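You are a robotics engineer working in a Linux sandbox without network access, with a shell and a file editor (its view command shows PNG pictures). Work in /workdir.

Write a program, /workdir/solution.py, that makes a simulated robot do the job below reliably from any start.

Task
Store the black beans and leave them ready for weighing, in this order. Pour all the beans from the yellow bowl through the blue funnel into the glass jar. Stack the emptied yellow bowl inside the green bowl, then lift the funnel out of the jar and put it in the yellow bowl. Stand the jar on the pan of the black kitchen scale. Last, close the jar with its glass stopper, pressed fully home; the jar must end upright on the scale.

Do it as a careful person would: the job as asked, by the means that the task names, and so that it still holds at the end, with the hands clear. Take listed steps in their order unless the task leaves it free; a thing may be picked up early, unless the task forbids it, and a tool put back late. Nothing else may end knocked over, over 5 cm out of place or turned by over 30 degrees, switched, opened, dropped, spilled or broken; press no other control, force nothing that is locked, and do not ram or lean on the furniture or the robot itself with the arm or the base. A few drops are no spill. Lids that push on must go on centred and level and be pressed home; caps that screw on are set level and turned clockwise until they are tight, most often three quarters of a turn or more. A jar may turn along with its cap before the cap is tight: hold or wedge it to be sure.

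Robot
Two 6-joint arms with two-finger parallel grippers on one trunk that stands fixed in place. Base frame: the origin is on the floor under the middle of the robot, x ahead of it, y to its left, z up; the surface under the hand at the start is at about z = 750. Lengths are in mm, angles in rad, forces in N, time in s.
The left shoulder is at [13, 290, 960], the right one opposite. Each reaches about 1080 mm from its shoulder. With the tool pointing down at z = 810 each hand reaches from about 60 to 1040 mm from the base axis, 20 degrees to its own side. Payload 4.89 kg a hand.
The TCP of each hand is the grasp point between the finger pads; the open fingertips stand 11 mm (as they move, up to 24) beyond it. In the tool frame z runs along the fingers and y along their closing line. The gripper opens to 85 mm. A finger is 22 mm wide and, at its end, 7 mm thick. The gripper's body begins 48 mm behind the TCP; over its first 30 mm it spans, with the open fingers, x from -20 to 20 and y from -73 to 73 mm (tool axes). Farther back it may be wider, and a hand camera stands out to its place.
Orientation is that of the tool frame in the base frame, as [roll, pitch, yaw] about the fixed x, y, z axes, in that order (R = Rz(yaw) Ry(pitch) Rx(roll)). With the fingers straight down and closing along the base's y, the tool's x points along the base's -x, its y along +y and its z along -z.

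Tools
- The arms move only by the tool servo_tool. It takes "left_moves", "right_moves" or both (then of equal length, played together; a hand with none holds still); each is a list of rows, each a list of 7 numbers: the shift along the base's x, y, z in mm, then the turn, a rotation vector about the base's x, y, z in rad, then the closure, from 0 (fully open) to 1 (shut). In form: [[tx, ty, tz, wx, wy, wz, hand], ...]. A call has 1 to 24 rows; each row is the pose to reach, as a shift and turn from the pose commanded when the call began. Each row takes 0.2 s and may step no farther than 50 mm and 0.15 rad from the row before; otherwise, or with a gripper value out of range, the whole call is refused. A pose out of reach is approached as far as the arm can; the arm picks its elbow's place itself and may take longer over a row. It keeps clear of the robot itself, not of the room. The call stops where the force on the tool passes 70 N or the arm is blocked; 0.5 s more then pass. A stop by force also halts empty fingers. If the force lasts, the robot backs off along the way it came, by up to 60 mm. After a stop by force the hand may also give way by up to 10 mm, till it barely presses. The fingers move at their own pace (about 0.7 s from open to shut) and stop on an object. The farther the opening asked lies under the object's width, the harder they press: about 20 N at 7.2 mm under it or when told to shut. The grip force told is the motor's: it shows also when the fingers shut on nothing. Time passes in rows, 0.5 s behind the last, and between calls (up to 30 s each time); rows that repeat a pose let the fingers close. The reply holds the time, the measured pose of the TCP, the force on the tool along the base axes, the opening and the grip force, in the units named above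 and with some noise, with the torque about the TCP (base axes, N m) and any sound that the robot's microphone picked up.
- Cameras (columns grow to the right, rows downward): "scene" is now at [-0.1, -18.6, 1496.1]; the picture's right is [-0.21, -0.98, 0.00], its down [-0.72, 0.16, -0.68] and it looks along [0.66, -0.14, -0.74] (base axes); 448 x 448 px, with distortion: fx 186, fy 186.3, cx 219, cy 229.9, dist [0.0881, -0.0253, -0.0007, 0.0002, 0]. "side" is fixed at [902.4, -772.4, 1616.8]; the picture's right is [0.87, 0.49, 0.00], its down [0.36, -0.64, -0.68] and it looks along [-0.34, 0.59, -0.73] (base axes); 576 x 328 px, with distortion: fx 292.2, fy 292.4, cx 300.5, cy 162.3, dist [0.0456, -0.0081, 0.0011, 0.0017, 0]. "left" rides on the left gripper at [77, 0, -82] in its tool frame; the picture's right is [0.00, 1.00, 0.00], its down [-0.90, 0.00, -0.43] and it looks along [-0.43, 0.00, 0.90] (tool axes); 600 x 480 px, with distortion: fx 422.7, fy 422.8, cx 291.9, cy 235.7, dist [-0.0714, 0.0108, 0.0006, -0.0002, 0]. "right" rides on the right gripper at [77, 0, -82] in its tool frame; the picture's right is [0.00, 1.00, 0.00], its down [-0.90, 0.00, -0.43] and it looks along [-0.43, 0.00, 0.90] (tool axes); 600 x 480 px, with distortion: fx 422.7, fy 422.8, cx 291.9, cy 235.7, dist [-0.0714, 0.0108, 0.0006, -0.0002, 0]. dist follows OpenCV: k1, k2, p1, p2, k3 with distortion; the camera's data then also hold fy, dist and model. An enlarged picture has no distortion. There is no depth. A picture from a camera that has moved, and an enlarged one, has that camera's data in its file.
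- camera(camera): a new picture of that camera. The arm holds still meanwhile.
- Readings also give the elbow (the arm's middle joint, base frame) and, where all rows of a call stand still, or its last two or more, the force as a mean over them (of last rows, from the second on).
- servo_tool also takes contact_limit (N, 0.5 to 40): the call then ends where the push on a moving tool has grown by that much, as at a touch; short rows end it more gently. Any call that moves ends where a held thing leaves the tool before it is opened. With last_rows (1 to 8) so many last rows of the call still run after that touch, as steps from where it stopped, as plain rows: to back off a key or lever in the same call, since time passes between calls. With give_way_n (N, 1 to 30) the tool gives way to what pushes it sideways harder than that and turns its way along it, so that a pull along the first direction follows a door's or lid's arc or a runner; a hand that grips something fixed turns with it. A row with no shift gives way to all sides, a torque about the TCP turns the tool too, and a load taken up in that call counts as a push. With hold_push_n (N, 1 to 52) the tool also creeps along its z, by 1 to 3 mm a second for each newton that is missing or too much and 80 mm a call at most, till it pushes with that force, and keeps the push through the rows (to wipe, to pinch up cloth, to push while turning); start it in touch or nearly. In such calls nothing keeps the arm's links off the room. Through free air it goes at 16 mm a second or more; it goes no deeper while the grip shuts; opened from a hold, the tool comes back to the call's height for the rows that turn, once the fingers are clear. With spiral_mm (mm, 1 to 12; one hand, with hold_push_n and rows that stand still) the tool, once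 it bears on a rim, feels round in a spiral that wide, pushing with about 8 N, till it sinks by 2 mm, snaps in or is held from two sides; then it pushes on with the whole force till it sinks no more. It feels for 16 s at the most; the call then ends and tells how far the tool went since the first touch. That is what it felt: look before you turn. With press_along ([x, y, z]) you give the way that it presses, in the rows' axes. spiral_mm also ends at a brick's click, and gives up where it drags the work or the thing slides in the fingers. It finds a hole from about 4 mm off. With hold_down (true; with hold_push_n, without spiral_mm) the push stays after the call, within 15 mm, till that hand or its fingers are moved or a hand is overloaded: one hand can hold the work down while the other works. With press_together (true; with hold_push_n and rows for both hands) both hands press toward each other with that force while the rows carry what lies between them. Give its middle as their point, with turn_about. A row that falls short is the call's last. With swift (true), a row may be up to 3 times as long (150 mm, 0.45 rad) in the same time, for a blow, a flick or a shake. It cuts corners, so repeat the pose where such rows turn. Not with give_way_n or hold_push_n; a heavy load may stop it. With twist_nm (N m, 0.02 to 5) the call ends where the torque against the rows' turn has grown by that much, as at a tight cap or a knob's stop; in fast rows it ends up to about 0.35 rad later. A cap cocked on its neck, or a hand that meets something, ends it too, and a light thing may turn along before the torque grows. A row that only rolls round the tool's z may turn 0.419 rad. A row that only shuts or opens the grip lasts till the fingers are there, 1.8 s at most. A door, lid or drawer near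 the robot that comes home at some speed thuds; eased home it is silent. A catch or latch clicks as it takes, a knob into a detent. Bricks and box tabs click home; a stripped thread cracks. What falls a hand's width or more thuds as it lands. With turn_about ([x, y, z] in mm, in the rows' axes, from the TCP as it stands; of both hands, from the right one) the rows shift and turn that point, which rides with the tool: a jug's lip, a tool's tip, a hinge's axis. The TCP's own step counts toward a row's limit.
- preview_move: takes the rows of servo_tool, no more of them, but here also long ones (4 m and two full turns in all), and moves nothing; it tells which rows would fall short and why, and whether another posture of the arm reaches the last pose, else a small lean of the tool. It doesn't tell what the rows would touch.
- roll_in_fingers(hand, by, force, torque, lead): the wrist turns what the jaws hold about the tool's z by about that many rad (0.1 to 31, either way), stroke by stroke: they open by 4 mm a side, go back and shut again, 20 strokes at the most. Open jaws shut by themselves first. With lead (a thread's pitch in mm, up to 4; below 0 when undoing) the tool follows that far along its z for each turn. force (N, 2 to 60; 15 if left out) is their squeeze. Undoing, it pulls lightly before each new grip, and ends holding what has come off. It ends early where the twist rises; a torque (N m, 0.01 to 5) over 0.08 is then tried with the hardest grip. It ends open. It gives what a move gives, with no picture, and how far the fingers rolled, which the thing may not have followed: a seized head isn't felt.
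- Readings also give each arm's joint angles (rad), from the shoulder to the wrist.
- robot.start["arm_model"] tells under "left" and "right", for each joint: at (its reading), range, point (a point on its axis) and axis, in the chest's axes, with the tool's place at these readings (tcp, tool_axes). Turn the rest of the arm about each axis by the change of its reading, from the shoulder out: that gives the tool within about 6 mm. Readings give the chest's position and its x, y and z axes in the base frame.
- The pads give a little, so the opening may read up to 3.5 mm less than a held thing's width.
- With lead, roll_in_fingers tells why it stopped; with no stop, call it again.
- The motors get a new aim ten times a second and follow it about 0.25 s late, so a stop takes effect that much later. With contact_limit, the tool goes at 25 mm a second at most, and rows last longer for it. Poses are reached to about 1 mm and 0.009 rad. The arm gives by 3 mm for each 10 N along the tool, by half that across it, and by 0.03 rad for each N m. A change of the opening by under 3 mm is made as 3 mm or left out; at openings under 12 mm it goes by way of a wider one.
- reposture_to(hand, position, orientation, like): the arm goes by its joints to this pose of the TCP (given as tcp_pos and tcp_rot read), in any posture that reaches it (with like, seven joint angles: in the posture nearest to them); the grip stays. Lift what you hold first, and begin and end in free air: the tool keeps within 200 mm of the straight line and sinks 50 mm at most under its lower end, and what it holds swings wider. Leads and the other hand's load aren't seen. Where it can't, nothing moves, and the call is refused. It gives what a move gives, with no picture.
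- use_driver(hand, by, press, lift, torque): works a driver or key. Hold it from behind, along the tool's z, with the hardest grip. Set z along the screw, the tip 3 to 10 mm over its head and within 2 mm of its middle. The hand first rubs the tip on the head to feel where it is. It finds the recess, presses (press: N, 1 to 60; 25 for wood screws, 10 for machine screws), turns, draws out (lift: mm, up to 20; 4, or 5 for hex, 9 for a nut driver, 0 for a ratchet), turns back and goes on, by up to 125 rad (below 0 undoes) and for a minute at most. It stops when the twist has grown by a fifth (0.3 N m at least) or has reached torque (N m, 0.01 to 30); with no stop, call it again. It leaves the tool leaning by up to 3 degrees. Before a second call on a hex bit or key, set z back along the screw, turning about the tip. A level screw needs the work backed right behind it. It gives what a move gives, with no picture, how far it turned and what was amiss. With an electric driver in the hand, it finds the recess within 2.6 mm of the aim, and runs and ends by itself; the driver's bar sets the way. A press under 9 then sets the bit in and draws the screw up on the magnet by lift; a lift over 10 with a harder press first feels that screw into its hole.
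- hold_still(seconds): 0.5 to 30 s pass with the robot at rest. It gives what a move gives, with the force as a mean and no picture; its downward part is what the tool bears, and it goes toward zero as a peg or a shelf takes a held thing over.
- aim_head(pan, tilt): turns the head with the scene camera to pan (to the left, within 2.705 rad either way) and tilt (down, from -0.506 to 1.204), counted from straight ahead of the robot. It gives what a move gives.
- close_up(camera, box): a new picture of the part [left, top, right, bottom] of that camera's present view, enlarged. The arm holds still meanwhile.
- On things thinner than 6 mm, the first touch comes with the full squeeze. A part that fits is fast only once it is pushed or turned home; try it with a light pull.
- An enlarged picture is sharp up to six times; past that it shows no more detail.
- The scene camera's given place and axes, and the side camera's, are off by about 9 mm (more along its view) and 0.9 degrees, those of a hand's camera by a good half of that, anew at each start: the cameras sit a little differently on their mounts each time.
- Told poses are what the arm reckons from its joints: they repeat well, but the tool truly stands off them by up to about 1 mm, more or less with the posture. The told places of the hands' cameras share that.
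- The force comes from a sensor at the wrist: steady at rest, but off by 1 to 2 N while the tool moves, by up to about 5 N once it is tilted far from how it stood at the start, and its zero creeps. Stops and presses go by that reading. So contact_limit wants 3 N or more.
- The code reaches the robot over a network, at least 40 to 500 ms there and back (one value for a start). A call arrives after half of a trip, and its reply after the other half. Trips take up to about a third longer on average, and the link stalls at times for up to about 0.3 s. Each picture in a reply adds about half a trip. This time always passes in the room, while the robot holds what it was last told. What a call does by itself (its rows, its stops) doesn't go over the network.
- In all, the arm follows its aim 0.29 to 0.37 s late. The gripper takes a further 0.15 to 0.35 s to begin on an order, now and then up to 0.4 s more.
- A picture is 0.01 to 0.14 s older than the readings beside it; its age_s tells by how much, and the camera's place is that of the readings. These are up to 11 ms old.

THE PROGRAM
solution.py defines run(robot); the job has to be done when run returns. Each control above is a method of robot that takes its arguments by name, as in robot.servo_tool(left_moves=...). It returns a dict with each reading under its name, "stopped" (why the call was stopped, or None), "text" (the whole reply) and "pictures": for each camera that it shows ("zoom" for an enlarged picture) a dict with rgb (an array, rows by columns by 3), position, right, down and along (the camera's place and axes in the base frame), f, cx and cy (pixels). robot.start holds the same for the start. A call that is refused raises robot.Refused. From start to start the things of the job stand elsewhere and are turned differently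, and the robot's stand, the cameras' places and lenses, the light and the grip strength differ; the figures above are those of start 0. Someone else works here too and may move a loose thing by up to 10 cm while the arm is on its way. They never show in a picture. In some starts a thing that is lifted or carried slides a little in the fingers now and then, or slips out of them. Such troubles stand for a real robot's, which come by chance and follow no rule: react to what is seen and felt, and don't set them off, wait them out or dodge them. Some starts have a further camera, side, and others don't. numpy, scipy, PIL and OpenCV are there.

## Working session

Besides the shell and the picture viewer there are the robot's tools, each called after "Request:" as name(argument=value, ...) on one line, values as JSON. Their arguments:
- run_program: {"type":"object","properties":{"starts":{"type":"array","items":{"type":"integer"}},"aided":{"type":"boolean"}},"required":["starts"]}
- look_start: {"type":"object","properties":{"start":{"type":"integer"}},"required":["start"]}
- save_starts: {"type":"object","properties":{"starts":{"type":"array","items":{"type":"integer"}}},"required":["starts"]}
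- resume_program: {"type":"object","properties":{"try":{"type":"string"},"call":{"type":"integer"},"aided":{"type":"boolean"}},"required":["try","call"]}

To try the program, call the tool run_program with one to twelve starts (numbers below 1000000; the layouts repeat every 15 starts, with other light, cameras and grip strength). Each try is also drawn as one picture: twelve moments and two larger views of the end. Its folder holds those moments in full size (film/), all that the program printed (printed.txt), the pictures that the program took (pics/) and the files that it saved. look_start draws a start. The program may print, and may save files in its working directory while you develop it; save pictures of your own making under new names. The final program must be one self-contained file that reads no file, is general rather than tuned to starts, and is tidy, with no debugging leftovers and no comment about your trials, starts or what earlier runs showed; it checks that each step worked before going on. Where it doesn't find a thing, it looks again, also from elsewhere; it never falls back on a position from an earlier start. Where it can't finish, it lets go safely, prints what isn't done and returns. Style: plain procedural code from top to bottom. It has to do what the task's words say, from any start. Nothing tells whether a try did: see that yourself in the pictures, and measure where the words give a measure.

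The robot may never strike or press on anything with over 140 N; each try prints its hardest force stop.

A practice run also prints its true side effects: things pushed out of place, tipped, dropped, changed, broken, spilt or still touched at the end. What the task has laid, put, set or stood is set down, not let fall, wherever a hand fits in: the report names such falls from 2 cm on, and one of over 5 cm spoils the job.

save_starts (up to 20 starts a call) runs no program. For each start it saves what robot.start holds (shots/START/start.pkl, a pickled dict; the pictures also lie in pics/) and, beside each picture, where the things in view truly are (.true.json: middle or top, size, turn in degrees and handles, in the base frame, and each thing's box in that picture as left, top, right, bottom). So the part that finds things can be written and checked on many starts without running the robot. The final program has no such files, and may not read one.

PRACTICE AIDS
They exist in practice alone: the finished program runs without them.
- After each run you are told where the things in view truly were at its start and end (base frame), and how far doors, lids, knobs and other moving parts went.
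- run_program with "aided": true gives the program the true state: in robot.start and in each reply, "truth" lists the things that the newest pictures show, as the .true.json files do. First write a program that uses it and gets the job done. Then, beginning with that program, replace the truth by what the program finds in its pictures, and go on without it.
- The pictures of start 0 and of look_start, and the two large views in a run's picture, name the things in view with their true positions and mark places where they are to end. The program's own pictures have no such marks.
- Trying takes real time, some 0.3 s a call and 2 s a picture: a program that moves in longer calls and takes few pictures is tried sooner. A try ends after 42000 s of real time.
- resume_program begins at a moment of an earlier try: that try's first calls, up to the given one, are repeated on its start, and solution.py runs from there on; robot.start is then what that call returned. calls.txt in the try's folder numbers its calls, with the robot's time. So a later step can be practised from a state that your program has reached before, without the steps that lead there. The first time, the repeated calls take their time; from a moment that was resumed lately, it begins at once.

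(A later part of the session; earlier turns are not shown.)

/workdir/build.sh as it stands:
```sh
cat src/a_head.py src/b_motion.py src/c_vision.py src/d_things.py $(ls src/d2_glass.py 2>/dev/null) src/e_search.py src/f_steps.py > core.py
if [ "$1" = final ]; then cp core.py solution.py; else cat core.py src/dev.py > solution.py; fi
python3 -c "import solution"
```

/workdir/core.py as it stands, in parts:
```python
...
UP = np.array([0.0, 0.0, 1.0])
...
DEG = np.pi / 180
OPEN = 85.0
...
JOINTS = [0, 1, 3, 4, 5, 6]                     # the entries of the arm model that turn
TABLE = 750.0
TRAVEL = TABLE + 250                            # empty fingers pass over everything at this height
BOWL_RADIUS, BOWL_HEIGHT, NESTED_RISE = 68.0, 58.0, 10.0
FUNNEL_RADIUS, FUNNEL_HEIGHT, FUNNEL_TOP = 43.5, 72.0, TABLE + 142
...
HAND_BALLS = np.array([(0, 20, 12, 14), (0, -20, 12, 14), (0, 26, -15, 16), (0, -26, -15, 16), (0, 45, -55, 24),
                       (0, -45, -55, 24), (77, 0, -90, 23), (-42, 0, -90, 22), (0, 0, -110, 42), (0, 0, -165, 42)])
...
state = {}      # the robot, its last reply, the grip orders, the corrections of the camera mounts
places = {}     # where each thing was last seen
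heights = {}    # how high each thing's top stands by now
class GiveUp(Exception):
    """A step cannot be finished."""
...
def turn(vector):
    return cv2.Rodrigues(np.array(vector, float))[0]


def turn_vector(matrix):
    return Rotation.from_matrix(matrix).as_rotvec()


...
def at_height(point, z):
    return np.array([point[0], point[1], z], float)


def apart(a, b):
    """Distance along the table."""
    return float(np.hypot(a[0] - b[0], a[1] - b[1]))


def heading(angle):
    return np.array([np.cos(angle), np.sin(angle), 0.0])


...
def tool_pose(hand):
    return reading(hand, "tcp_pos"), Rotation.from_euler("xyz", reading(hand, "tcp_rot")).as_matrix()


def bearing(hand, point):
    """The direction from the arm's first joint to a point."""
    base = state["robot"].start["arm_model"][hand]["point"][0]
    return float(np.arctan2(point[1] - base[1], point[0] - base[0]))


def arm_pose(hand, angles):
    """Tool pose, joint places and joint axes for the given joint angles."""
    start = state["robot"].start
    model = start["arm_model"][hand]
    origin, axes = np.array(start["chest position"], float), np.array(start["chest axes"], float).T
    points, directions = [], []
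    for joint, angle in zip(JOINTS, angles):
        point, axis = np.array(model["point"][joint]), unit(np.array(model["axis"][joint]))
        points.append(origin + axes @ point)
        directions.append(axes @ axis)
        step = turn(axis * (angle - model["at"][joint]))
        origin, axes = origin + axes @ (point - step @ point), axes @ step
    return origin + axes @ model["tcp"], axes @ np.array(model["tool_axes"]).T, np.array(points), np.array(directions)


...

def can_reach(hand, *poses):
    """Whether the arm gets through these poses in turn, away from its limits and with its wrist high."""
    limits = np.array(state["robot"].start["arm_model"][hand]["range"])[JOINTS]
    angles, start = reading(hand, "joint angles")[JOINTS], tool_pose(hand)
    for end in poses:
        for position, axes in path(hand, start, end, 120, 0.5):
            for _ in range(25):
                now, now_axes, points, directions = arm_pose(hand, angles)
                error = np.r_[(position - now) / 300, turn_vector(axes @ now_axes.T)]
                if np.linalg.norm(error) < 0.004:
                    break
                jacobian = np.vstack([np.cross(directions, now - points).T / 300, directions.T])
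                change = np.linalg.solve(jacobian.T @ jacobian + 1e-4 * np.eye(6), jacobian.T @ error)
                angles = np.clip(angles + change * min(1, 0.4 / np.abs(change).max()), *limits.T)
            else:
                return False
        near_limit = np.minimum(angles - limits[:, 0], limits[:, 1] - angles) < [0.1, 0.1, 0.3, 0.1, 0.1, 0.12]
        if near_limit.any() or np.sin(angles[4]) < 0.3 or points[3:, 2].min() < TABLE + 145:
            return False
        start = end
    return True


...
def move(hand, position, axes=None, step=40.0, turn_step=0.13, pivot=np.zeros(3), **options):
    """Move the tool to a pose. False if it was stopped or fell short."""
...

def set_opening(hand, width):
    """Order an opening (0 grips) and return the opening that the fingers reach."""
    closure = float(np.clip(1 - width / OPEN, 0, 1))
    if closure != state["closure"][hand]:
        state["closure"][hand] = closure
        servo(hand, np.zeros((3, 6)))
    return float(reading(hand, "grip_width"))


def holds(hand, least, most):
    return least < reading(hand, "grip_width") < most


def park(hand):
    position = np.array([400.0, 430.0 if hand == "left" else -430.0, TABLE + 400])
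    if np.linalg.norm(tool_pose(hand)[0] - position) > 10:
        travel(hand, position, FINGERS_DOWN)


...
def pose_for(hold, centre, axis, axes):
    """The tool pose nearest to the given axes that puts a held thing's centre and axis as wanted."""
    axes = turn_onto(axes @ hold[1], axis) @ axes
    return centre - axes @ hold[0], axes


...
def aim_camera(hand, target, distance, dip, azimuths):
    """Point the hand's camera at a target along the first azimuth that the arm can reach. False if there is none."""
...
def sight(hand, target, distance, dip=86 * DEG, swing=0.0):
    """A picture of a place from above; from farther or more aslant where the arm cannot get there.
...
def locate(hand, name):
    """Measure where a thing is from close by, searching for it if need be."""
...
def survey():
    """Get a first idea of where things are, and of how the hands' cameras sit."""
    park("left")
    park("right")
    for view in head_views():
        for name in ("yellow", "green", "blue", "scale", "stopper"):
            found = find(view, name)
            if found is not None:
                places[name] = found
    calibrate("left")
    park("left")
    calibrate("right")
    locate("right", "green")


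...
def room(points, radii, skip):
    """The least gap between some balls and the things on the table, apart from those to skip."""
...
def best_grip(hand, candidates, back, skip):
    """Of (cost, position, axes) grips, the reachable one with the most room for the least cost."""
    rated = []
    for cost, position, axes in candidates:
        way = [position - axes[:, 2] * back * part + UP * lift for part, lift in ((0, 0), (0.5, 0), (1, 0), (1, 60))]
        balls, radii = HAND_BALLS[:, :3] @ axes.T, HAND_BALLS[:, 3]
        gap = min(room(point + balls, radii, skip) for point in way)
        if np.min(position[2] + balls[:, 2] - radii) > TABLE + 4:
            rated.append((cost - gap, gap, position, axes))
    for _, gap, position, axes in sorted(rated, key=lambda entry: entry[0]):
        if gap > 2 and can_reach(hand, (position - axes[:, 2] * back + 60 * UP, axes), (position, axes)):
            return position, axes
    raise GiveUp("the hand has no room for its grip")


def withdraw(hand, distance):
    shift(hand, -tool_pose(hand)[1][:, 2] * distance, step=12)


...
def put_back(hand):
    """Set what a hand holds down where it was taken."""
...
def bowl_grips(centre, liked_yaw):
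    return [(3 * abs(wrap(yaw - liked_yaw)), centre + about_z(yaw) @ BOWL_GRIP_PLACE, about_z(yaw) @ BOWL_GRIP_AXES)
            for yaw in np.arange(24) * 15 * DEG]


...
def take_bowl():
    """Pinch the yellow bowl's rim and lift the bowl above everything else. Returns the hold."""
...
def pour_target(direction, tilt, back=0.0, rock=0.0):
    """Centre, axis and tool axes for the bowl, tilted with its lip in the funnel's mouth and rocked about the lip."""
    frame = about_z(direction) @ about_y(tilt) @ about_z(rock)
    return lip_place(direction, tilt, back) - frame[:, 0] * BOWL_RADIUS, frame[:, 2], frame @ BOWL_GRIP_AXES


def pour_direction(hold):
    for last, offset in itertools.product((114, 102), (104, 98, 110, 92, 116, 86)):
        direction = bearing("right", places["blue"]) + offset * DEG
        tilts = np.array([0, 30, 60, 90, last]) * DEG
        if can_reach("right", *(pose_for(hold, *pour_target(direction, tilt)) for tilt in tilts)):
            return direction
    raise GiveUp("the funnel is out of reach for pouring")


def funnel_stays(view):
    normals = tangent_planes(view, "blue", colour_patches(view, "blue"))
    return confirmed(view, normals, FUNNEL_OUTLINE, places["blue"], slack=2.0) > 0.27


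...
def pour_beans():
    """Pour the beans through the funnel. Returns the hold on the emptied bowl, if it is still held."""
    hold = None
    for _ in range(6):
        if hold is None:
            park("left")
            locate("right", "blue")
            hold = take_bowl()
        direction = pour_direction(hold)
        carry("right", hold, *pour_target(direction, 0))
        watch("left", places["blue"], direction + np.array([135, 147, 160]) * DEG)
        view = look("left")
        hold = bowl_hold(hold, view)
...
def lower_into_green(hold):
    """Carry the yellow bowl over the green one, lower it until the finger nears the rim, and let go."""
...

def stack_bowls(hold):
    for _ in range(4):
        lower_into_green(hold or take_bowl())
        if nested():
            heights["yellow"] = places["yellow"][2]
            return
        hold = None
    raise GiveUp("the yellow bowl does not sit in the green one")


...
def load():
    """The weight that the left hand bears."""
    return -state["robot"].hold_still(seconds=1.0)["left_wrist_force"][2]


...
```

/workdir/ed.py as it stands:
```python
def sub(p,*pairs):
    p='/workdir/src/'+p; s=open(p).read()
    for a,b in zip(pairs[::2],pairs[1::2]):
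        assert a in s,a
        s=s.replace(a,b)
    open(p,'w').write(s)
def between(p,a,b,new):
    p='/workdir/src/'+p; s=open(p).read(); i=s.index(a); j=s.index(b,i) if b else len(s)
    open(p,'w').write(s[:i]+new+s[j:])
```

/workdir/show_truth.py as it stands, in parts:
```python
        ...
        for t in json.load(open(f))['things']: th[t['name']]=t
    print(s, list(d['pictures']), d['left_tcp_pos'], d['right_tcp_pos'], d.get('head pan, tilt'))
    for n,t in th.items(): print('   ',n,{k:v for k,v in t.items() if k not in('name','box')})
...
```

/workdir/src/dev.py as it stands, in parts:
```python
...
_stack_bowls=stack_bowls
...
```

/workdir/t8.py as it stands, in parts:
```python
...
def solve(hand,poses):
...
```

View /workdir/v/a.png

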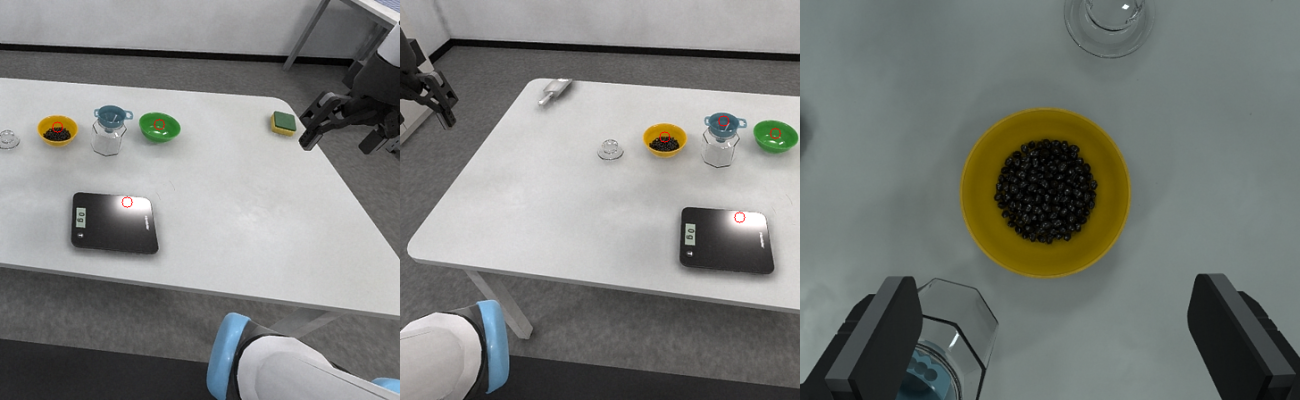

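Request:
save_starts(starts=[143])

```text
shots/143: start.pkl, pics/000_scene.true.json, pics/000_right.true.json, pics/000_left.true.json, pics/000_side.true.json
```

```bash
cd /workdir; cat core.py > solution.py; cat >> solution.py <<'E'


def run(robot):
    import pickle
    pickle.dump({k:v for k,v in robot.start.items() if k!='pictures'},open('state.pkl','wb'))
E
```

```text
(no output)
```

Request:
resume_program(try="052_start143", call=39)

```text
start 143: the program ran to its end; ended at 77 s after 0 calls; force stops 0; side effects: none; picture: runs/054_start143/film.png
truly, at the start (base frame, mm): bowl middle [784.0, 45.0, 779.0], turned 25.0 degrees; glass jar middle [773.0, -125.0, 806.0], turned 85.0 degrees; green bowl top [834.0, -301.0, 755.0], turned 95.0 degrees; funnel middle [773.0, -129.0, 856.0], turned 90.0 degrees; yellow bowl top [784.0, 45.0, 755.0], turned 25.0 degrees; kitchen scale pan top [470.0, -147.0, 768.0], turned -180.0 degrees; glass stopper middle [748.0, 213.0, 772.0], turned 90.0 degrees
truly, at the end (base frame, mm): bowl middle [784.0, 45.0, 779.0], turned 25.0 degrees; glass jar middle [773.0, -125.0, 806.0], turned 85.0 degrees; green bowl top [834.0, -301.0, 755.0], turned 95.0 degrees; funnel middle [773.0, -129.0, 856.0], turned 90.0 degrees; yellow bowl top [784.0, 45.0, 755.0], turned 25.0 degrees; kitchen scale pan top [470.0, -147.0, 768.0], turned -180.0 degrees; glass stopper middle [748.0, 213.0, 772.0], turned 90.0 degrees; bowl middle [834.0, -301.0, 779.0], turned 95.0 degrees; kitchen scale middle [470.0, -129.0, 759.0], turned -180.0 degrees
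truly, parts that move: kitchen scale tare button slides from 0 (shut) to 2 (open) mm: -0 at the start, -0 to -0 on the way, -0 at the end
```

```bash
cd /workdir; cp final_v4.py solution.py; cat > t34.py <<'E'
from core import *
import core,pickle,types,inspect
S=pickle.load(open('shots/143/start.pkl','rb')); r=pickle.load(open('runs/053_start143/state.pkl','rb'))
state.update(robot=types.SimpleNamespace(start=S),reply=r)
print(r['right_joint angles'],r['right_tcp_pos'],r['right_tcp_rot'],S['chest position'],np.round(S['chest axes'],3))
places.update(yellow=np.array([784.,45,808]),green=np.array([834.,-301,808]),blue=np.array([773.,-129,892]),stopper=np.array([526.,-164,794]))
src=inspect.getsource(can_reach).replace('can_reach','why').replace('''            else:
                return False''','''            else:
                return 'ik',angles.round(2)''').replace('''            return False
        start''','''            return 'lim',near_limit.nonzero()[0],angles.round(2),points[3:,2].min().round()
        start''')
exec(src)
c=places['yellow']
for cost,p,a in bowl_grips(c,bearing('right',c)+70*DEG):
    way=[p-a[:,2]*60*k+UP*l for k,l in ((0,0),(.5,0),(1,0),(1,60))]; b=HAND_BALLS[:,:3]@a.T
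    print(round(cost,1),round(min(room(q+b,HAND_BALLS[:,3],['yellow']) for q in way)),why('right',(p-a[:,2]*60+60*UP,a),(p,a)))
E
python3 t34.py
```

```text
Traceback (most recent call last):
  File "/workdir/t34.py", line 3, in <module>
    S=pickle.load(open('shots/143/start.pkl','rb')); r=pickle.load(open('runs/053_start143/state.pkl','rb'))
                                                                   ~~~~^^^^^^^^^^^^^^^^^^^^^^^^^^^^^^^^^^^^
FileNotFoundError: [Errno 2] No such file or directory: 'runs/053_start143/state.pkl'
```

```bash
cd /workdir; sed -i 's/053_start143/054_start143/' t34.py; python3 t34.py
```

```text
[0.286, 1.086, 0.0, 0.305, 1.279, 1.216, 1.274] [800.0, 25.5, 991.5] [-3.136, -0.372, 2.133] [0.1, -0.0, 959.9] [[ 1.  0.  0.]
 [-0.  1.  0.]
 [ 0.  0.  1.]]
5.4 30 ('ik', array([0.37, 1.18, 0.05, 1.08, 1.44, 1.15]))
4.6 30 ('ik', array([0.38, 1.45, 0.03, 0.81, 1.44, 1.1 ]))
3.8 30 ('ik', array([0.36, 1.42, 0.03, 0.86, 1.41, 1.08]))
3.0 30 ('ik', array([0.36, 1.17, 0.14, 1.14, 1.42, 1.04]))
2.2 30 ('ik', array([0.35, 1.29, 0.03, 1.  , 1.4 , 1.03]))
1.5 30 ('ik', array([0.35, 1.01, 0.43, 1.24, 1.4 , 0.99]))
0.7 -4 ('ik', array([0.34, 1.02, 0.4 , 1.21, 1.39, 0.99]))
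0.1 -45 ('ik', array([0.33, 1.25, 0.03, 1.02, 1.39, 0.96]))
0.9 -53 ('ik', array([0.33, 1.44, 0.03, 0.78, 1.38, 0.96]))
1.7 -40 ('ik', array([0.33, 1.49, 0.03, 0.67, 1.38, 0.93]))
2.5 -53 ('ik', array([0.32, 1.6 , 0.03, 0.39, 1.37, 0.94]))
3.3 -49 ('ik', array([ 0.32,  1.95,  0.03, -0.96,  1.36,  0.95]))
4.0 -24 ('ik', array([ 0.32,  1.95,  0.03, -1.15,  1.36,  0.92]))
4.8 7 ('ik', array([0.33, 1.24, 0.03, 1.15, 1.47, 1.92]))
5.6 30 ('ik', array([0.34, 1.46, 0.03, 0.89, 1.48, 1.84]))
6.4 30 ('ik', array([ 0.35,  1.95,  0.03, -1.15,  1.53,  1.86]))
7.2 30 ('ik', array([0.34, 1.41, 0.03, 0.93, 1.43, 1.59]))
8.0 30 ('ik', array([0.35, 1.24, 0.03, 1.08, 1.44, 1.53]))
8.8 30 ('ik', array([ 0.38,  1.95,  0.03, -1.15,  1.52,  1.54]))
9.3 30 ('ik', array([ 0.39,  1.95,  0.03, -1.15,  1.53,  1.47]))
8.5 30 ('ik', array([ 0.4 ,  1.95,  0.03, -1.15,  1.54,  1.4 ]))
7.7 30 ('ik', array([ 0.41,  1.95,  0.03, -1.15,  1.55,  1.32]))
6.9 30 ('ik', array([ 0.39,  1.95,  0.03, -1.09,  1.47,  1.24]))
6.2 30 ('ik', array([0.39, 1.57, 0.03, 0.58, 1.48, 1.18]))
```

```bash
cd /workdir; python3 - <<'E'
from ed import *
sub('b_motion.py','''def set_opening(hand, width):''','''def first_reachable(hand, ways, trouble):
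    """Of (choice, poses) pairs, the first choice whose poses the arm gets through.

    From a stretched posture every straight way may leave the arm's reach, so it is drawn in before giving up.
    """
    for draw_in in (False, True):
        if draw_in:
            position = tool_pose(hand)[0]
            high = at_height(position, max(position[2], TRAVEL))
            move(hand, high, step=20)
            move(hand, high - 180 * heading(bearing(hand, position)), step=20)
        for choice, poses in ways:
            if can_reach(hand, *poses):
                return choice
    raise GiveUp(trouble)


def set_opening(hand, width):''')
between('f_steps.py','''    for _, gap, position, axes in sorted(rated''','def withdraw','''    ways = [((position, axes), [(position - axes[:, 2] * back + 60 * UP, axes), (position, axes)])
            for _, gap, position, axes in sorted(rated, key=lambda entry: entry[0]) if gap > 2]
    return first_reachable(hand, ways, "no grip has room and is in reach")


''')
between('f_steps.py','def pour_direction','def funnel_stays','''def pour_direction(hold):
    ways = []
    for last, offset in itertools.product((114, 102), (104, 98, 110, 92, 116, 86)):
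        direction = bearing("right", places["blue"]) + offset * DEG
        tilts = np.array([0, 30, 60, 90, last]) * DEG
        ways.append((direction, [pose_for(hold, *pour_target(direction, tilt)) for tilt in tilts]))
    return first_reachable("right", ways, "the funnel is out of reach for pouring")


''')
sub('f_steps.py','''    """Pour the beans through the funnel. Returns the hold on the emptied bowl, if it is still held."""''','''    """Pour the beans through the funnel, and keep hold of the emptied bowl."""''',
'''            park("left")
            return hold
''','''            park("left")
            state["bowl hold"] = hold
            return
''','''def stack_bowls(hold):
    for _ in range(4):
        lower_into_green(hold or take_bowl())
''','''def stack_bowls():
    for _ in range(4):
        lower_into_green(state.pop("bowl hold", None) or take_bowl())
''','''            return
        hold = None
    raise GiveUp("the yellow bowl does not sit''','''            return
    raise GiveUp("the yellow bowl does not sit''')
between('f_steps.py','def run(robot):',None,'''def clear_hands():
    for hand in ("left", "right"):
        if state["closure"][hand] == 1 and holds(hand, 1.5, OPEN):
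            put_back(hand)
        park(hand)


def run(robot):
    state.clear()
    state.update(robot=robot, reply=robot.start, closure={"left": 0.0, "right": 0.0}, taken={}, heard=[],
                 mount={"left": np.zeros(6), "right": np.zeros(6)})
    places.clear()
    heights.update(yellow=TABLE + BOWL_HEIGHT, green=TABLE + BOWL_HEIGHT, blue=FUNNEL_TOP)
    to_do = {"find the things": survey, "pour the beans": pour_beans, "stack the bowls": stack_bowls,
             "put the funnel in the bowl": move_funnel, "stand the jar on the scale": move_jar,
             "close the jar": close_jar}
    for name, step in list(to_do.items()):
        for last_chance in (False, True):
            try:
                step()
                del to_do[name]
                break
            except (GiveUp, robot.Refused) as trouble:
                clear_hands()
                if last_chance:
                    print(f"Not done: {', '.join(to_do)} ({trouble}).")
                    return
    clear_hands()
''')
sub('dev.py','''def stack_bowls(hold):
    _stack_bowls(hold);''','''def stack_bowls():
    _stack_bowls();''')
E
sh build.sh final; awk 'length>120' solution.py
cat > fuzz.py <<'E'
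"""Kinematics-only dry run of the program on shifted layouts."""
import core as C, numpy as np, pickle, glob, json, sys, collections
from core import *
from multiprocessing import Pool
class Fake:
    class Refused(Exception): pass
    def __init__(s,S): s.start=S; s.r={k:v for k,v in S.items() if k not in('pictures','truth')}; s.r.update(text='heard: snap',stopped=None); s.short=[]
    def servo_tool(s,left_moves=None,right_moves=None,**o):
        h='left' if left_moves else 'right'; rows=left_moves or right_moves
        lim=np.array(s.start['arm_model'][h]['range'])[JOINTS]; q=np.array(s.r[h+'_joint angles'],float); a=q[JOINTS]
        p0,R0,_,_=arm_pose(h,a)
        for row in rows:
            p,R=p0+row[:3],turn(row[3:6])@R0
            for _ in range(20):
                n,N,P,D=arm_pose(h,a); e=np.r_[(p-n)/300,turn_vector(R@N.T)]
                if np.linalg.norm(e)<0.001: break
                J=np.vstack([np.cross(D,n-P).T/300,D.T]); c=np.linalg.solve(J.T@J+2e-3*np.eye(6),J.T@e)
                a=np.clip(a+c*min(1,0.15/np.abs(c).max()),*lim.T); a[2]=max(a[2],0.15)
        n,N,_,_=arm_pose(h,a); q[JOINTS]=a
        if np.linalg.norm(n-p)>6: s.short.append((stack(),int(np.linalg.norm(n-p))))
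        s.r=dict(s.r); s.r.update({h+'_joint angles':q,h+'_tcp_pos':n,h+'_tcp_rot':Rotation.from_matrix(N).as_euler('xyz')})
        st=stack(); s.r[h+'_grip_width']=85*(1-rows[-1][6]) if rows[-1][6]<1 else 50.6 if h=='left' else 81 if 'move_jar' in st else 4
        return s.r
    def hold_still(s,**k): return s.r
def stack():
    f=sys._getframe(1); o=[]
    while f and f.f_code.co_name!='run': o.append(f.f_code.co_name); f=f.f_back
    return '<'.join(x for x in o if x not in('servo','servo_tool','move','<lambda>','stack'))
def one(seed):
    rng=np.random.default_rng(seed); k=rng.integers(55); S=pickle.load(open(f'shots/{k}/start.pkl','rb'))
    T={}
    for f in glob.glob(f'shots/{k}/pics/*.true.json'):
        t=json.load(open(f)); T.update({x['name']:np.array(x.get('centre',x.get('top')),float) for x in (t if isinstance(t,list) else t['things'])})
    W=dict(yellow=at_height(T['yellow bowl'],808),green=at_height(T['green bowl'],808),blue=at_height(T['funnel'],892),scale=at_height(T['kitchen scale pan'],768),stopper=at_height(T.get('glass stopper',[700,260]),794))
    moved=None
    if seed%3:
        for _ in range(50):
            moved=rng.choice(['yellow','green','blue','stopper']); d=heading(rng.uniform(0,7))*rng.uniform(30,100); p=W[moved]+d
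            if all(apart(p,W[n])>(200 if n=='scale' else 135) for n in W if n!=moved): W[moved]=p; break
    W['jar']=at_height(W['blue'],862); W['funnel']=W['blue']
    C.look=lambda h:None; C.head_views=lambda:[None]; C.find=lambda v,n:W[n]+np.r_[rng.normal(0,1,2),0]
    def calibrate(h):
        locate(h,'yellow')
        for name,distance,side,dip in (("yellow",430,0,62),("yellow",350,0,42),("yellow",280,90,80),("blue",220,90,62),("blue",220,-90,62),("yellow",280,-90,80)):
            t=places[name]; aim_camera(h,t,distance,dip*DEG,bearing(h,t)+np.array([side,side*.7,side*.4,20])*DEG)
    C.calibrate=calibrate; C.rim_seen=lambda c,ce,a:ce; C.see_held=lambda h,c,hold,v:hold; C.funnel_stays=lambda v:True; C.beans_seen=lambda *a:False
    def fc(*a,**k): W['yellow']=W['green']+10*UP; return W['yellow'],UP,None
    C.find_coloured=fc; C.funnel_tabs=lambda *a:heading(np.pi/2); C.find_scale=lambda *a,**k:W['scale']
    def fib(): set_opening('right',85); sight('right',places['yellow'],330); places['blue']=places['yellow']+25*UP; return True
    C.funnel_in_bowl=fib
    ev=[]
    def cj(): W['jar']=at_height(W['scale'],880); CJ()
    C.close_jar=cj
    def fr(h,w,t):
        p=tool_pose(h)[0]
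        try: return FR(h,w,t)
        finally:
            if np.linalg.norm(tool_pose(h)[0]-p)>1: ev.append('draw '+stack())
    C.first_reachable=fr
    class G(GU):
        def __init__(s,m): ev.append('GIVEUP '+m+' '+stack()); GU.__init__(s,m)
    C.GiveUp=G; C.print=lambda m:ev.append('FAIL')
    R=Fake(S); C.run(R)
    return seed,int(k),str(moved),W[moved][:2].round().tolist() if moved else None,ev,R.short
CJ,FR,GU=C.close_jar,C.first_reachable,C.GiveUp
if __name__=='__main__':
    res=Pool(2).map(one,range(int(sys.argv[1]),int(sys.argv[2])))
    for r in res:
        if r[4]: print(r[:4],[e[:70] for e in r[4]][:4],'FAIL' in r[4])
    sh=collections.defaultdict(list)
    for r in res:
        for s,d in r[5]: sh[s].append((r[0],d))
    for s,v in sh.items(): print(len(v),s,sorted(v,key=lambda x:-x[1])[:3])
E
time python3 fuzz.py 0 24
```

```text
(0, 46, 'None', None) ['GIVEUP the jar does not stand on the scale __init__<move_jar', 'GIVEUP the jar does not stand on the scale __init__<move_jar', 'FAIL'] True
(1, 26, 'blue', [810.0, 21.0]) ['GIVEUP the jar does not stand on the scale __init__<move_jar', 'GIVEUP the jar does not stand on the scale __init__<move_jar', 'FAIL'] True
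(2, 46, 'green', [597.0, -236.0]) ['GIVEUP the jar does not stand on the scale __init__<move_jar', 'GIVEUP the jar does not stand on the scale __init__<move_jar', 'FAIL'] True
(3, 44, 'None', None) ['GIVEUP the jar does not stand on the scale __init__<move_jar', 'GIVEUP the jar does not stand on the scale __init__<move_jar', 'FAIL'] True
(4, 39, 'stopper', [559.0, 271.0]) ['GIVEUP the jar does not stand on the scale __init__<move_jar', 'GIVEUP the jar does not stand on the scale __init__<move_jar', 'FAIL'] True
(5, 36, 'stopper', [753.0, 221.0]) ['GIVEUP the jar does not stand on the scale __init__<move_jar', 'GIVEUP the jar does not stand on the scale __init__<move_jar', 'FAIL'] True
(6, 24, 'None', None) ['GIVEUP the jar does not stand on the scale __init__<move_jar', 'GIVEUP the jar does not stand on the scale __init__<move_jar', 'FAIL'] True
(7, 51, 'blue', [807.0, -211.0]) ['GIVEUP the jar does not stand on the scale __init__<move_jar', 'GIVEUP the jar does not stand on the scale __init__<move_jar', 'FAIL'] True
(8, 39, 'green', [888.0, -163.0]) ['GIVEUP the jar does not stand on the scale __init__<move_jar', 'GIVEUP the jar does not stand on the scale __init__<move_jar', 'FAIL'] True
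(9, 23, 'None', None) ['draw fr<best_grip<take_bowl<pour_beans', 'GIVEUP the jar does not stand on the scale __init__<move_jar', 'GIVEUP the jar does not stand on the scale __init__<move_jar', 'FAIL'] True
(10, 42, 'stopper', [710.0, 347.0]) ['GIVEUP the jar does not stand on the scale __init__<move_jar', 'GIVEUP the jar does not stand on the scale __init__<move_jar', 'FAIL'] True
(11, 7, 'yellow', [663.0, -446.0]) ['GIVEUP the jar does not stand on the scale __init__<move_jar', 'GIVEUP the jar does not stand on the scale __init__<move_jar', 'FAIL'] True
(12, 33, 'None', None) ['GIVEUP the jar does not stand on the scale __init__<move_jar', 'GIVEUP the jar does not stand on the scale __init__<move_jar', 'FAIL'] True
(13, 49, 'stopper', [783.0, 235.0]) ['GIVEUP the jar does not stand on the scale __init__<move_jar', 'GIVEUP the jar does not stand on the scale __init__<move_jar', 'FAIL'] True
(14, 8, 'stopper', [635.0, 306.0]) ['GIVEUP the jar does not stand on the scale __init__<move_jar', 'GIVEUP the jar does not stand on the scale __init__<move_jar', 'FAIL'] True
(15, 51, 'None', None) ['GIVEUP the jar does not stand on the scale __init__<move_jar', 'GIVEUP the jar does not stand on the scale __init__<move_jar', 'FAIL'] True
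(16, 29, 'blue', [637.0, -18.0]) ['GIVEUP the jar does not stand on the scale __init__<move_jar', 'GIVEUP the jar does not stand on the scale __init__<move_jar', 'FAIL'] True
(17, 40, 'stopper', [730.0, 322.0]) ['GIVEUP the jar does not stand on the scale __init__<move_jar', 'GIVEUP the jar does not stand on the scale __init__<move_jar', 'FAIL'] True
(18, 49, 'None', None) ['GIVEUP the jar does not stand on the scale __init__<move_jar', 'GIVEUP the jar does not stand on the scale __init__<move_jar', 'FAIL'] True
(19, 32, 'green', [611.0, -343.0]) ['GIVEUP the jar does not stand on the scale __init__<move_jar', 'GIVEUP the jar does not stand on the scale __init__<move_jar', 'FAIL'] True
(20, 49, 'green', [722.0, -191.0]) ['GIVEUP the jar does not stand on the scale __init__<move_jar', 'GIVEUP the jar does not stand on the scale __init__<move_jar', 'FAIL'] True
(21, 16, 'None', None) ['GIVEUP the jar does not stand on the scale __init__<move_jar', 'GIVEUP the jar does not stand on the scale __init__<move_jar', 'FAIL'] True
(22, 42, 'green', [801.0, -278.0]) ['GIVEUP the jar does not stand on the scale __init__<move_jar', 'GIVEUP the jar does not stand on the scale __init__<move_jar', 'FAIL'] True
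(23, 1, 'green', [575.0, -212.0]) ['GIVEUP the jar does not stand on the scale __init__<move_jar', 'GIVEUP the jar does not stand on the scale __init__<move_jar', 'FAIL'] True
real	0m27.940s
user	0m53.810s
sys	0m0.196s
```

```bash
cd /workdir; python3 - <<'E'
s=open('fuzz.py').read()
s=s.replace("            p,R=p0+row[:3],turn(row[3:6])@R0\n","            p,R=p0+row[:3],turn(row[3:6])@R0\n            if 'contact_limit' in o and 'lower_onto_scale' in stack(): p[2]=max(p[2],875)\n")
open('fuzz.py','w').write(s)
E
time timeout 570 python3 fuzz.py 0 420
```

```text
(9, 23, 'None', None) ['draw fr<best_grip<take_bowl<pour_beans'] False
(53, 41, 'blue', [830.0, 58.0]) ['GIVEUP no grip has room and is in reach __init__<first_reachable<fr<be', 'draw fr<best_grip<grip_glass<move_jar', 'GIVEUP no grip has room and is in reach __init__<first_reachable<fr<be', 'draw fr<best_grip<grip_glass<move_jar'] True
(188, 23, 'green', [805.0, -348.0]) ['draw fr<best_grip<take_bowl<pour_beans'] False
(190, 16, 'blue', [813.0, 75.0]) ['GIVEUP no grip has room and is in reach __init__<first_reachable<fr<be', 'draw fr<best_grip<grip_glass<move_jar', 'GIVEUP no grip has room and is in reach __init__<first_reachable<fr<be', 'draw fr<best_grip<grip_glass<move_jar'] True
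(199, 23, 'blue', [757.0, -161.0]) ['draw fr<best_grip<take_bowl<pour_beans'] False
(211, 8, 'green', [795.0, -280.0]) ['draw fr<best_grip<take_bowl<pour_beans'] False
(219, 8, 'None', None) ['draw fr<best_grip<take_bowl<pour_beans'] False
(249, 38, 'None', None) ['draw fr<best_grip<take_bowl<pour_beans'] False
(257, 41, 'blue', [837.0, -18.0]) ['draw fr<best_grip<grip_glass<move_jar'] False
(259, 11, 'blue', [825.0, 63.0]) ['GIVEUP no grip has room and is in reach __init__<first_reachable<fr<be', 'draw fr<best_grip<grip_glass<move_jar', 'GIVEUP no grip has room and is in reach __init__<first_reachable<fr<be', 'draw fr<best_grip<grip_glass<move_jar'] True
(307, 53, 'stopper', [698.0, 298.0]) ['draw fr<best_grip<take_bowl<pour_beans'] False
(332, 23, 'yellow', [834.0, -301.0]) ['draw fr<best_grip<take_bowl<pour_beans'] False
(401, 23, 'blue', [742.0, -114.0]) ['draw fr<best_grip<take_bowl<pour_beans'] False
2 travel<aim_camera<sight<locate<grip_glass<move_jar [(259, 11), (190, 10)]
2 first_reachable<fr<best_grip<grip_glass<move_jar [(259, 13), (190, 12)]
real	3m51.760s
user	7m33.254s
sys	0m0.667s
```

```bash
cd /workdir; sh build.sh final; awk 'length>120' solution.py; cp solution.py final_v5.py; python3 t28.py 52; cp v/a.png v/b.png; python3 t29.py 52; python3 -c "
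import cv2,numpy as np
cv2.imwrite('v/a.png',np.vstack([cv2.imread('v/a.png'),cv2.imread('v/b.png')]))"
```

```text
136 pour views 14 pics (38, 28) | 137 pour views 14 pics (38, 29) | 138 pour views 14 pics (46, 28) | 139 pour views 14 pics (41, 32) | 140 pour views 14 pics (43, 25) | 141 pour views 14 pics (40, 28) | 142 pour views 14 pics (41, 28) | 143 pour views 0 pics (13, 6) | 144 pour views 14 pics (41, 29) | 145 pour views 14 pics (39, 28) | 146 pour views 14 pics (44, 28) | 147 pour views 14 pics (38, 28) | 
```

View /workdir/v/a.png

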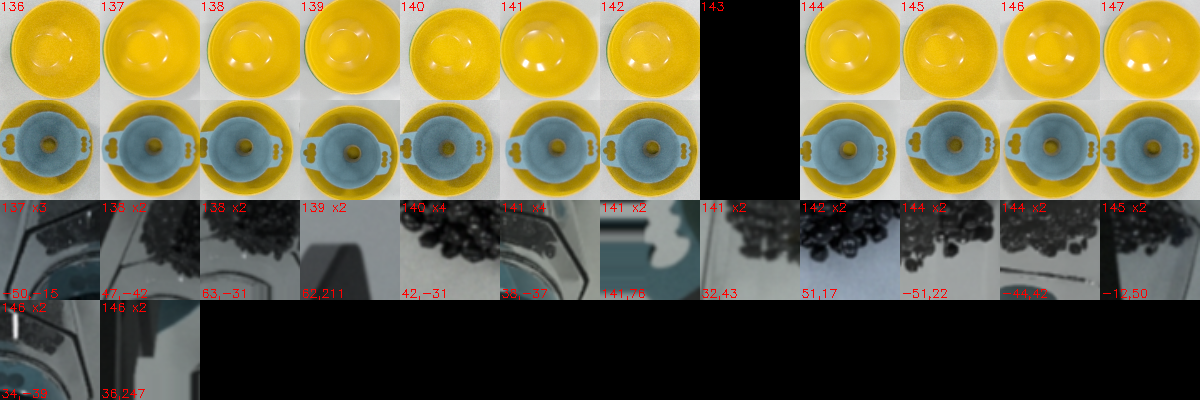

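Request:
run_program(starts=[143,148,149,150,151,152,153,154,155,156,157,158])

```text
start 143: the program ran to its end; ended at 491 s after 246 calls; force stops 0; side effects: none; picture: runs/055_start143/film.png
truly, at the start (base frame, mm): bowl middle [784.0, 45.0, 779.0], turned 25.0 degrees; glass jar middle [773.0, -125.0, 806.0], turned 85.0 degrees; green bowl top [834.0, -301.0, 755.0], turned 95.0 degrees; funnel middle [773.0, -129.0, 856.0], turned 90.0 degrees; yellow bowl top [784.0, 45.0, 755.0], turned 25.0 degrees; kitchen scale pan top [470.0, -147.0, 768.0], turned -180.0 degrees; glass stopper middle [748.0, 213.0, 772.0], turned 90.0 degrees
truly, at the end (base frame, mm): bowl middle [834.0, -301.0, 789.0], turned 28.0 degrees; glass jar middle [468.0, -148.0, 824.0], turned 86.0 degrees; green bowl top [834.0, -301.0, 755.0], turned 96.0 degrees; funnel middle [831.0, -305.0, 801.0], turned 91.0 degrees; yellow bowl top [833.0, -301.0, 765.0], turned 28.0 degrees; kitchen scale pan top [470.0, -147.0, 768.0], turned -180.0 degrees; glass stopper middle [468.0, -148.0, 888.0], turned 90.0 degrees
truly, parts that move: kitchen scale tare button slides from 0 (shut) to 2 (open) mm: -0 at the start, -0 to -0 on the way, -0 at the end

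start 148: the program ran to its end; ended at 470 s after 229 calls; force stops 0; side effects: none; picture: runs/055_start148/film.png
truly, at the start (base frame, mm): bowl middle [670.0, 70.0, 779.0], turned 92.0 degrees; glass jar middle [773.0, -183.0, 806.0], turned 85.0 degrees; green bowl top [600.0, -452.0, 755.0], turned -87.0 degrees; funnel middle [773.0, -187.0, 856.0], turned 90.0 degrees; yellow bowl top [670.0, 70.0, 755.0], turned 92.0 degrees; kitchen scale pan top [470.0, -205.0, 768.0], turned -180.0 degrees; kitchen scale middle [470.0, -187.0, 759.0], turned -180.0 degrees; kitchen scale tare button middle [415.0, -101.0, 769.0], slid to -0.0 (shut 0.0, open 2.0)
truly, at the end (base frame, mm): bowl middle [601.0, -453.0, 788.0], turned 48.0 degrees; glass jar middle [468.0, -206.0, 824.0], turned 82.0 degrees; green bowl top [601.0, -453.0, 755.0], turned -87.0 degrees; funnel middle [596.0, -459.0, 800.0], turned 91.0 degrees; yellow bowl top [601.0, -453.0, 764.0], turned 48.0 degrees; kitchen scale pan top [470.0, -205.0, 768.0], turned -180.0 degrees; glass stopper middle [468.0, -206.0, 888.0], turned 84.0 degrees; bowl middle [601.0, -453.0, 779.0], turned -87.0 degrees
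truly, parts that move: kitchen scale tare button slides from 0 (shut) to 2 (open) mm: -0 at the start, -0 to -0 on the way, -0 at the end

start 149: the program ran to its end; ended at 361 s after 220 calls; force stops 0; side effects: none; picture: runs/055_start149/film.png
truly, at the start (base frame, mm): bowl middle [654.0, -188.0, 779.0], turned 5.0 degrees; glass jar middle [673.0, -19.0, 806.0], turned 85.0 degrees; green bowl top [578.0, -450.0, 755.0], turned -152.0 degrees; funnel middle [673.0, -23.0, 856.0], turned 90.0 degrees; yellow bowl top [654.0, -188.0, 755.0], turned 5.0 degrees; kitchen scale pan top [370.0, -41.0, 768.0], turned -180.0 degrees; bowl middle [578.0, -450.0, 779.0], turned -152.0 degrees
truly, at the end (base frame, mm): bowl middle [577.0, -448.0, 791.0], turned 0.0 degrees; glass jar middle [370.0, -43.0, 824.0], turned 85.0 degrees; green bowl top [578.0, -450.0, 755.0], turned -152.0 degrees; funnel middle [576.0, -457.0, 803.0], turned 86.0 degrees; yellow bowl top [577.0, -447.0, 767.0], turned 0.0 degrees; kitchen scale pan top [370.0, -41.0, 768.0], turned -180.0 degrees; bowl middle [578.0, -450.0, 779.0], turned -152.0 degrees
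truly, parts that move: kitchen scale tare button slides from 0 (shut) to 2 (open) mm: -0 at the start, -0 to -0 on the way, -0 at the end

start 150: the program ran to its end; ended at 363 s after 218 calls; force stops 0; side effects: none; picture: runs/055_start150/film.png
truly, at the start (base frame, mm): bowl middle [671.0, -11.0, 779.0], turned 91.0 degrees; glass jar middle [723.0, -169.0, 806.0], turned 85.0 degrees; green bowl top [787.0, -492.0, 755.0], turned 125.0 degrees; funnel middle [723.0, -173.0, 856.0], turned 90.0 degrees; yellow bowl top [671.0, -11.0, 755.0], turned 91.0 degrees; kitchen scale pan top [420.0, -191.0, 768.0], turned -180.0 degrees; kitchen scale middle [420.0, -173.0, 759.0], turned -180.0 degrees
truly, at the end (base frame, mm): bowl middle [785.0, -490.0, 793.0], turned 64.0 degrees; glass jar middle [418.0, -191.0, 824.0], turned 85.0 degrees; green bowl top [787.0, -492.0, 755.0], turned 124.0 degrees; funnel middle [786.0, -500.0, 804.0], turned 86.0 degrees; yellow bowl top [783.0, -488.0, 769.0], turned 64.0 degrees; kitchen scale pan top [420.0, -191.0, 768.0], turned -180.0 degrees; glass stopper middle [418.0, -191.0, 888.0], turned 90.0 degrees
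truly, parts that move: kitchen scale tare button slides from 0 (shut) to 2 (open) mm: -0 at the start, -0 to -0 on the way, -0 at the end

start 151: the program ran to its end; ended at 377 s after 222 calls; force stops 0; side effects: none; picture: runs/055_start151/film.png
truly, at the start (base frame, mm): bowl middle [605.0, 35.0, 779.0], turned 90.0 degrees; glass jar middle [730.0, 24.0, 806.0], turned 85.0 degrees; green bowl top [637.0, -165.0, 755.0], turned 71.0 degrees; funnel middle [730.0, 20.0, 856.0], turned 90.0 degrees; yellow bowl top [605.0, 35.0, 755.0], turned 90.0 degrees; kitchen scale pan top [427.0, 2.0, 768.0], turned -180.0 degrees
truly, at the end (base frame, mm): bowl middle [635.0, -165.0, 792.0], turned 101.0 degrees; glass jar middle [427.0, 2.0, 824.0], turned 85.0 degrees; green bowl top [638.0, -165.0, 755.0], turned 71.0 degrees; funnel middle [637.0, -170.0, 804.0], turned 87.0 degrees; yellow bowl top [633.0, -164.0, 768.0], turned 101.0 degrees; kitchen scale pan top [427.0, 2.0, 768.0], turned -180.0 degrees
truly, parts that move: kitchen scale tare button slides from 0 (shut) to 2 (open) mm: -0 at the start, -0 to -0 on the way, -0 at the end

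start 152: the program ran to its end; ended at 600 s after 297 calls; force stops 0; side effects: none; picture: runs/055_start152/film.png
truly, at the start (base frame, mm): bowl middle [632.0, 78.0, 779.0], turned 145.0 degrees; glass jar middle [673.0, -151.0, 806.0], turned 85.0 degrees; green bowl top [563.0, -353.0, 755.0], turned 135.0 degrees; funnel middle [673.0, -155.0, 856.0], turned 90.0 degrees; yellow bowl top [632.0, 78.0, 755.0], turned 145.0 degrees; kitchen scale pan top [370.0, -173.0, 768.0], turned -180.0 degrees; bowl middle [563.0, -353.0, 779.0], turned 135.0 degrees
truly, at the end (base frame, mm): bowl middle [560.0, -352.0, 791.0], turned 154.0 degrees; glass jar middle [370.0, -174.0, 824.0], turned 80.0 degrees; green bowl top [563.0, -352.0, 755.0], turned 134.0 degrees; funnel middle [561.0, -356.0, 803.0], turned 90.0 degrees; yellow bowl top [558.0, -352.0, 767.0], turned 154.0 degrees; kitchen scale pan top [370.0, -173.0, 768.0], turned 180.0 degrees; glass stopper middle [370.0, -174.0, 888.0], turned 81.0 degrees; bowl middle [563.0, -352.0, 779.0], turned 134.0 degrees
truly, parts that move: kitchen scale tare button slides from 0 (shut) to 2 (open) mm: -0 at the start, -0 to -0 on the way, -0 at the end

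start 153: the program ran to its end; ended at 404 s after 234 calls; force stops 0; side effects: none; picture: runs/055_start153/film.png
truly, at the start (base frame, mm): bowl middle [598.0, -86.0, 779.0], turned 90.0 degrees; glass jar middle [723.0, -97.0, 806.0], turned 85.0 degrees; green bowl top [595.0, -360.0, 755.0], turned -10.0 degrees; funnel middle [723.0, -101.0, 856.0], turned 90.0 degrees; yellow bowl top [598.0, -86.0, 755.0], turned 90.0 degrees; kitchen scale pan top [420.0, -119.0, 768.0], turned 180.0 degrees; bowl middle [595.0, -360.0, 779.0], turned -10.0 degrees; kitchen scale middle [420.0, -101.0, 759.0], turned 180.0 degrees
truly, at the end (base frame, mm): bowl middle [593.0, -359.0, 792.0], turned 64.0 degrees; glass jar middle [422.0, -117.0, 824.0], turned 85.0 degrees; green bowl top [595.0, -360.0, 755.0], turned -10.0 degrees; funnel middle [594.0, -366.0, 803.0], turned 88.0 degrees; yellow bowl top [592.0, -358.0, 768.0], turned 64.0 degrees; kitchen scale pan top [420.0, -119.0, 768.0], turned -180.0 degrees; glass stopper middle [422.0, -117.0, 888.0], turned 86.0 degrees; bowl middle [595.0, -360.0, 779.0], turned -10.0 degrees
truly, parts that move: kitchen scale tare button slides from 0 (shut) to 2 (open) mm: -0 at the start, -0 to -0 on the way, -0 at the end

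start 154: the program ran to its end; ended at 436 s after 229 calls; force stops 0; side effects: none; picture: runs/055_start154/film.png
truly, at the start (base frame, mm): bowl middle [608.0, -15.0, 779.0], turned 90.0 degrees; glass jar middle [733.0, -26.0, 806.0], turned 85.0 degrees; green bowl top [760.0, -188.0, 755.0], turned 2.0 degrees; funnel middle [733.0, -30.0, 856.0], turned 90.0 degrees; yellow bowl top [608.0, -15.0, 755.0], turned 90.0 degrees; kitchen scale pan top [430.0, -48.0, 768.0], turned 180.0 degrees
truly, at the end (base frame, mm): bowl middle [758.0, -189.0, 793.0], turned 81.0 degrees; glass jar middle [431.0, -46.0, 824.0], turned 86.0 degrees; green bowl top [760.0, -188.0, 755.0], turned 3.0 degrees; funnel middle [758.0, -191.0, 805.0], turned 88.0 degrees; yellow bowl top [756.0, -189.0, 769.0], turned 81.0 degrees; kitchen scale pan top [430.0, -48.0, 768.0], turned -180.0 degrees
truly, parts that move: kitchen scale tare button slides from 0 (shut) to 2 (open) mm: -0 at the start, -0 to -0 on the way, -0 at the end

start 155: the program ran to its end; ended at 398 s after 248 calls; force stops 0; side effects: none; picture: runs/055_start155/film.png
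truly, at the start (base frame, mm): bowl middle [648.0, -153.0, 779.0], turned 90.0 degrees; glass jar middle [773.0, -164.0, 806.0], turned 85.0 degrees; green bowl top [609.0, -497.0, 755.0], turned -103.0 degrees; funnel middle [773.0, -168.0, 856.0], turned 90.0 degrees; yellow bowl top [648.0, -153.0, 755.0], turned 90.0 degrees; kitchen scale pan top [470.0, -186.0, 768.0], turned -180.0 degrees; kitchen scale middle [470.0, -168.0, 759.0], turned -180.0 degrees; kitchen scale tare button middle [415.0, -82.0, 769.0], slid to -0.0 (shut 0.0, open 2.0)
truly, at the end (base frame, mm): bowl middle [608.0, -495.0, 791.0], turned 27.0 degrees; glass jar middle [469.0, -185.0, 824.0], turned 82.0 degrees; green bowl top [609.0, -496.0, 755.0], turned -103.0 degrees; funnel middle [607.0, -503.0, 803.0], turned 90.0 degrees; yellow bowl top [607.0, -495.0, 767.0], turned 27.0 degrees; kitchen scale pan top [470.0, -186.0, 768.0], turned -180.0 degrees; glass stopper middle [469.0, -185.0, 888.0], turned 90.0 degrees; bowl middle [609.0, -496.0, 779.0], turned -103.0 degrees
truly, parts that move: kitchen scale tare button slides from 0 (shut) to 2 (open) mm: -0 at the start, -0 to -0 on the way, -0 at the end

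start 156: the program ran to its end; ended at 356 s after 218 calls; force stops 0; side effects: none; picture: runs/055_start156/film.png
truly, at the start (base frame, mm): bowl middle [695.0, 0.0, 779.0], turned 2.0 degrees; glass jar middle [723.0, -207.0, 806.0], turned 85.0 degrees; green bowl top [897.0, -431.0, 755.0], turned 31.0 degrees; funnel middle [723.0, -211.0, 856.0], turned 90.0 degrees; yellow bowl top [695.0, 0.0, 755.0], turned 2.0 degrees; kitchen scale pan top [420.0, -229.0, 768.0], turned -180.0 degrees
truly, at the end (base frame, mm): bowl middle [894.0, -431.0, 790.0], turned -12.0 degrees; glass jar middle [421.0, -230.0, 824.0], turned 85.0 degrees; green bowl top [897.0, -432.0, 755.0], turned 33.0 degrees; funnel middle [895.0, -438.0, 802.0], turned 85.0 degrees; yellow bowl top [892.0, -430.0, 767.0], turned -12.0 degrees; kitchen scale pan top [420.0, -229.0, 768.0], turned -180.0 degrees; glass stopper middle [421.0, -230.0, 888.0], turned 90.0 degrees; kitchen scale middle [420.0, -211.0, 759.0], turned -180.0 degrees
truly, parts that move: kitchen scale tare button slides from 0 (shut) to 2 (open) mm: -0 at the start, -0 to -0 on the way, -0 at the end

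start 157: the program ran to its end; ended at 420 s after 236 calls; force stops 0; side effects: none; picture: runs/055_start157/film.png
truly, at the start (base frame, mm): bowl middle [715.0, 49.0, 779.0], turned 115.0 degrees; glass jar middle [723.0, -163.0, 806.0], turned 85.0 degrees; green bowl top [663.0, -446.0, 755.0], turned -14.0 degrees; funnel middle [723.0, -167.0, 856.0], turned 90.0 degrees; yellow bowl top [715.0, 49.0, 755.0], turned 115.0 degrees; kitchen scale pan top [420.0, -185.0, 768.0], turned -180.0 degrees; bowl middle [663.0, -446.0, 779.0], turned -14.0 degrees; glass stopper middle [698.0, 263.0, 772.0], turned 90.0 degrees
truly, at the end (base frame, mm): bowl middle [663.0, -445.0, 789.0], turned 97.0 degrees; glass jar middle [417.0, -186.0, 824.0], turned 83.0 degrees; green bowl top [664.0, -446.0, 755.0], turned -15.0 degrees; funnel middle [661.0, -451.0, 801.0], turned 90.0 degrees; yellow bowl top [662.0, -445.0, 765.0], turned 97.0 degrees; kitchen scale pan top [420.0, -185.0, 768.0], turned -180.0 degrees; glass stopper middle [417.0, -186.0, 888.0], turned 97.0 degrees
truly, parts that move: kitchen scale tare button slides from 0 (shut) to 2 (open) mm: -0 at the start, -0 to -0 on the way, -0 at the end

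start 158: the program ran to its end; ended at 379 s after 232 calls; force stops 0; side effects: none; picture: runs/055_start158/film.png
truly, at the start (base frame, mm): bowl middle [784.0, 45.0, 779.0], turned 24.0 degrees; glass jar middle [773.0, -125.0, 806.0], turned 85.0 degrees; green bowl top [834.0, -301.0, 755.0], turned 95.0 degrees; funnel middle [773.0, -129.0, 856.0], turned 90.0 degrees; yellow bowl top [784.0, 45.0, 755.0], turned 24.0 degrees; kitchen scale pan top [470.0, -147.0, 768.0], turned -180.0 degrees; kitchen scale middle [470.0, -129.0, 759.0], turned -180.0 degrees
truly, at the end (base frame, mm): bowl middle [832.0, -302.0, 791.0], turned 32.0 degrees; glass jar middle [471.0, -145.0, 824.0], turned 85.0 degrees; green bowl top [835.0, -301.0, 755.0], turned 96.0 degrees; funnel middle [835.0, -305.0, 804.0], turned 86.0 degrees; yellow bowl top [830.0, -303.0, 768.0], turned 32.0 degrees; kitchen scale pan top [470.0, -147.0, 768.0], turned -180.0 degrees; glass stopper middle [471.0, -145.0, 888.0], turned 90.0 degrees
truly, parts that move: kitchen scale tare button slides from 0 (shut) to 2 (open) mm: -0 at the start, -0 to -0 on the way, -0 at the end
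```

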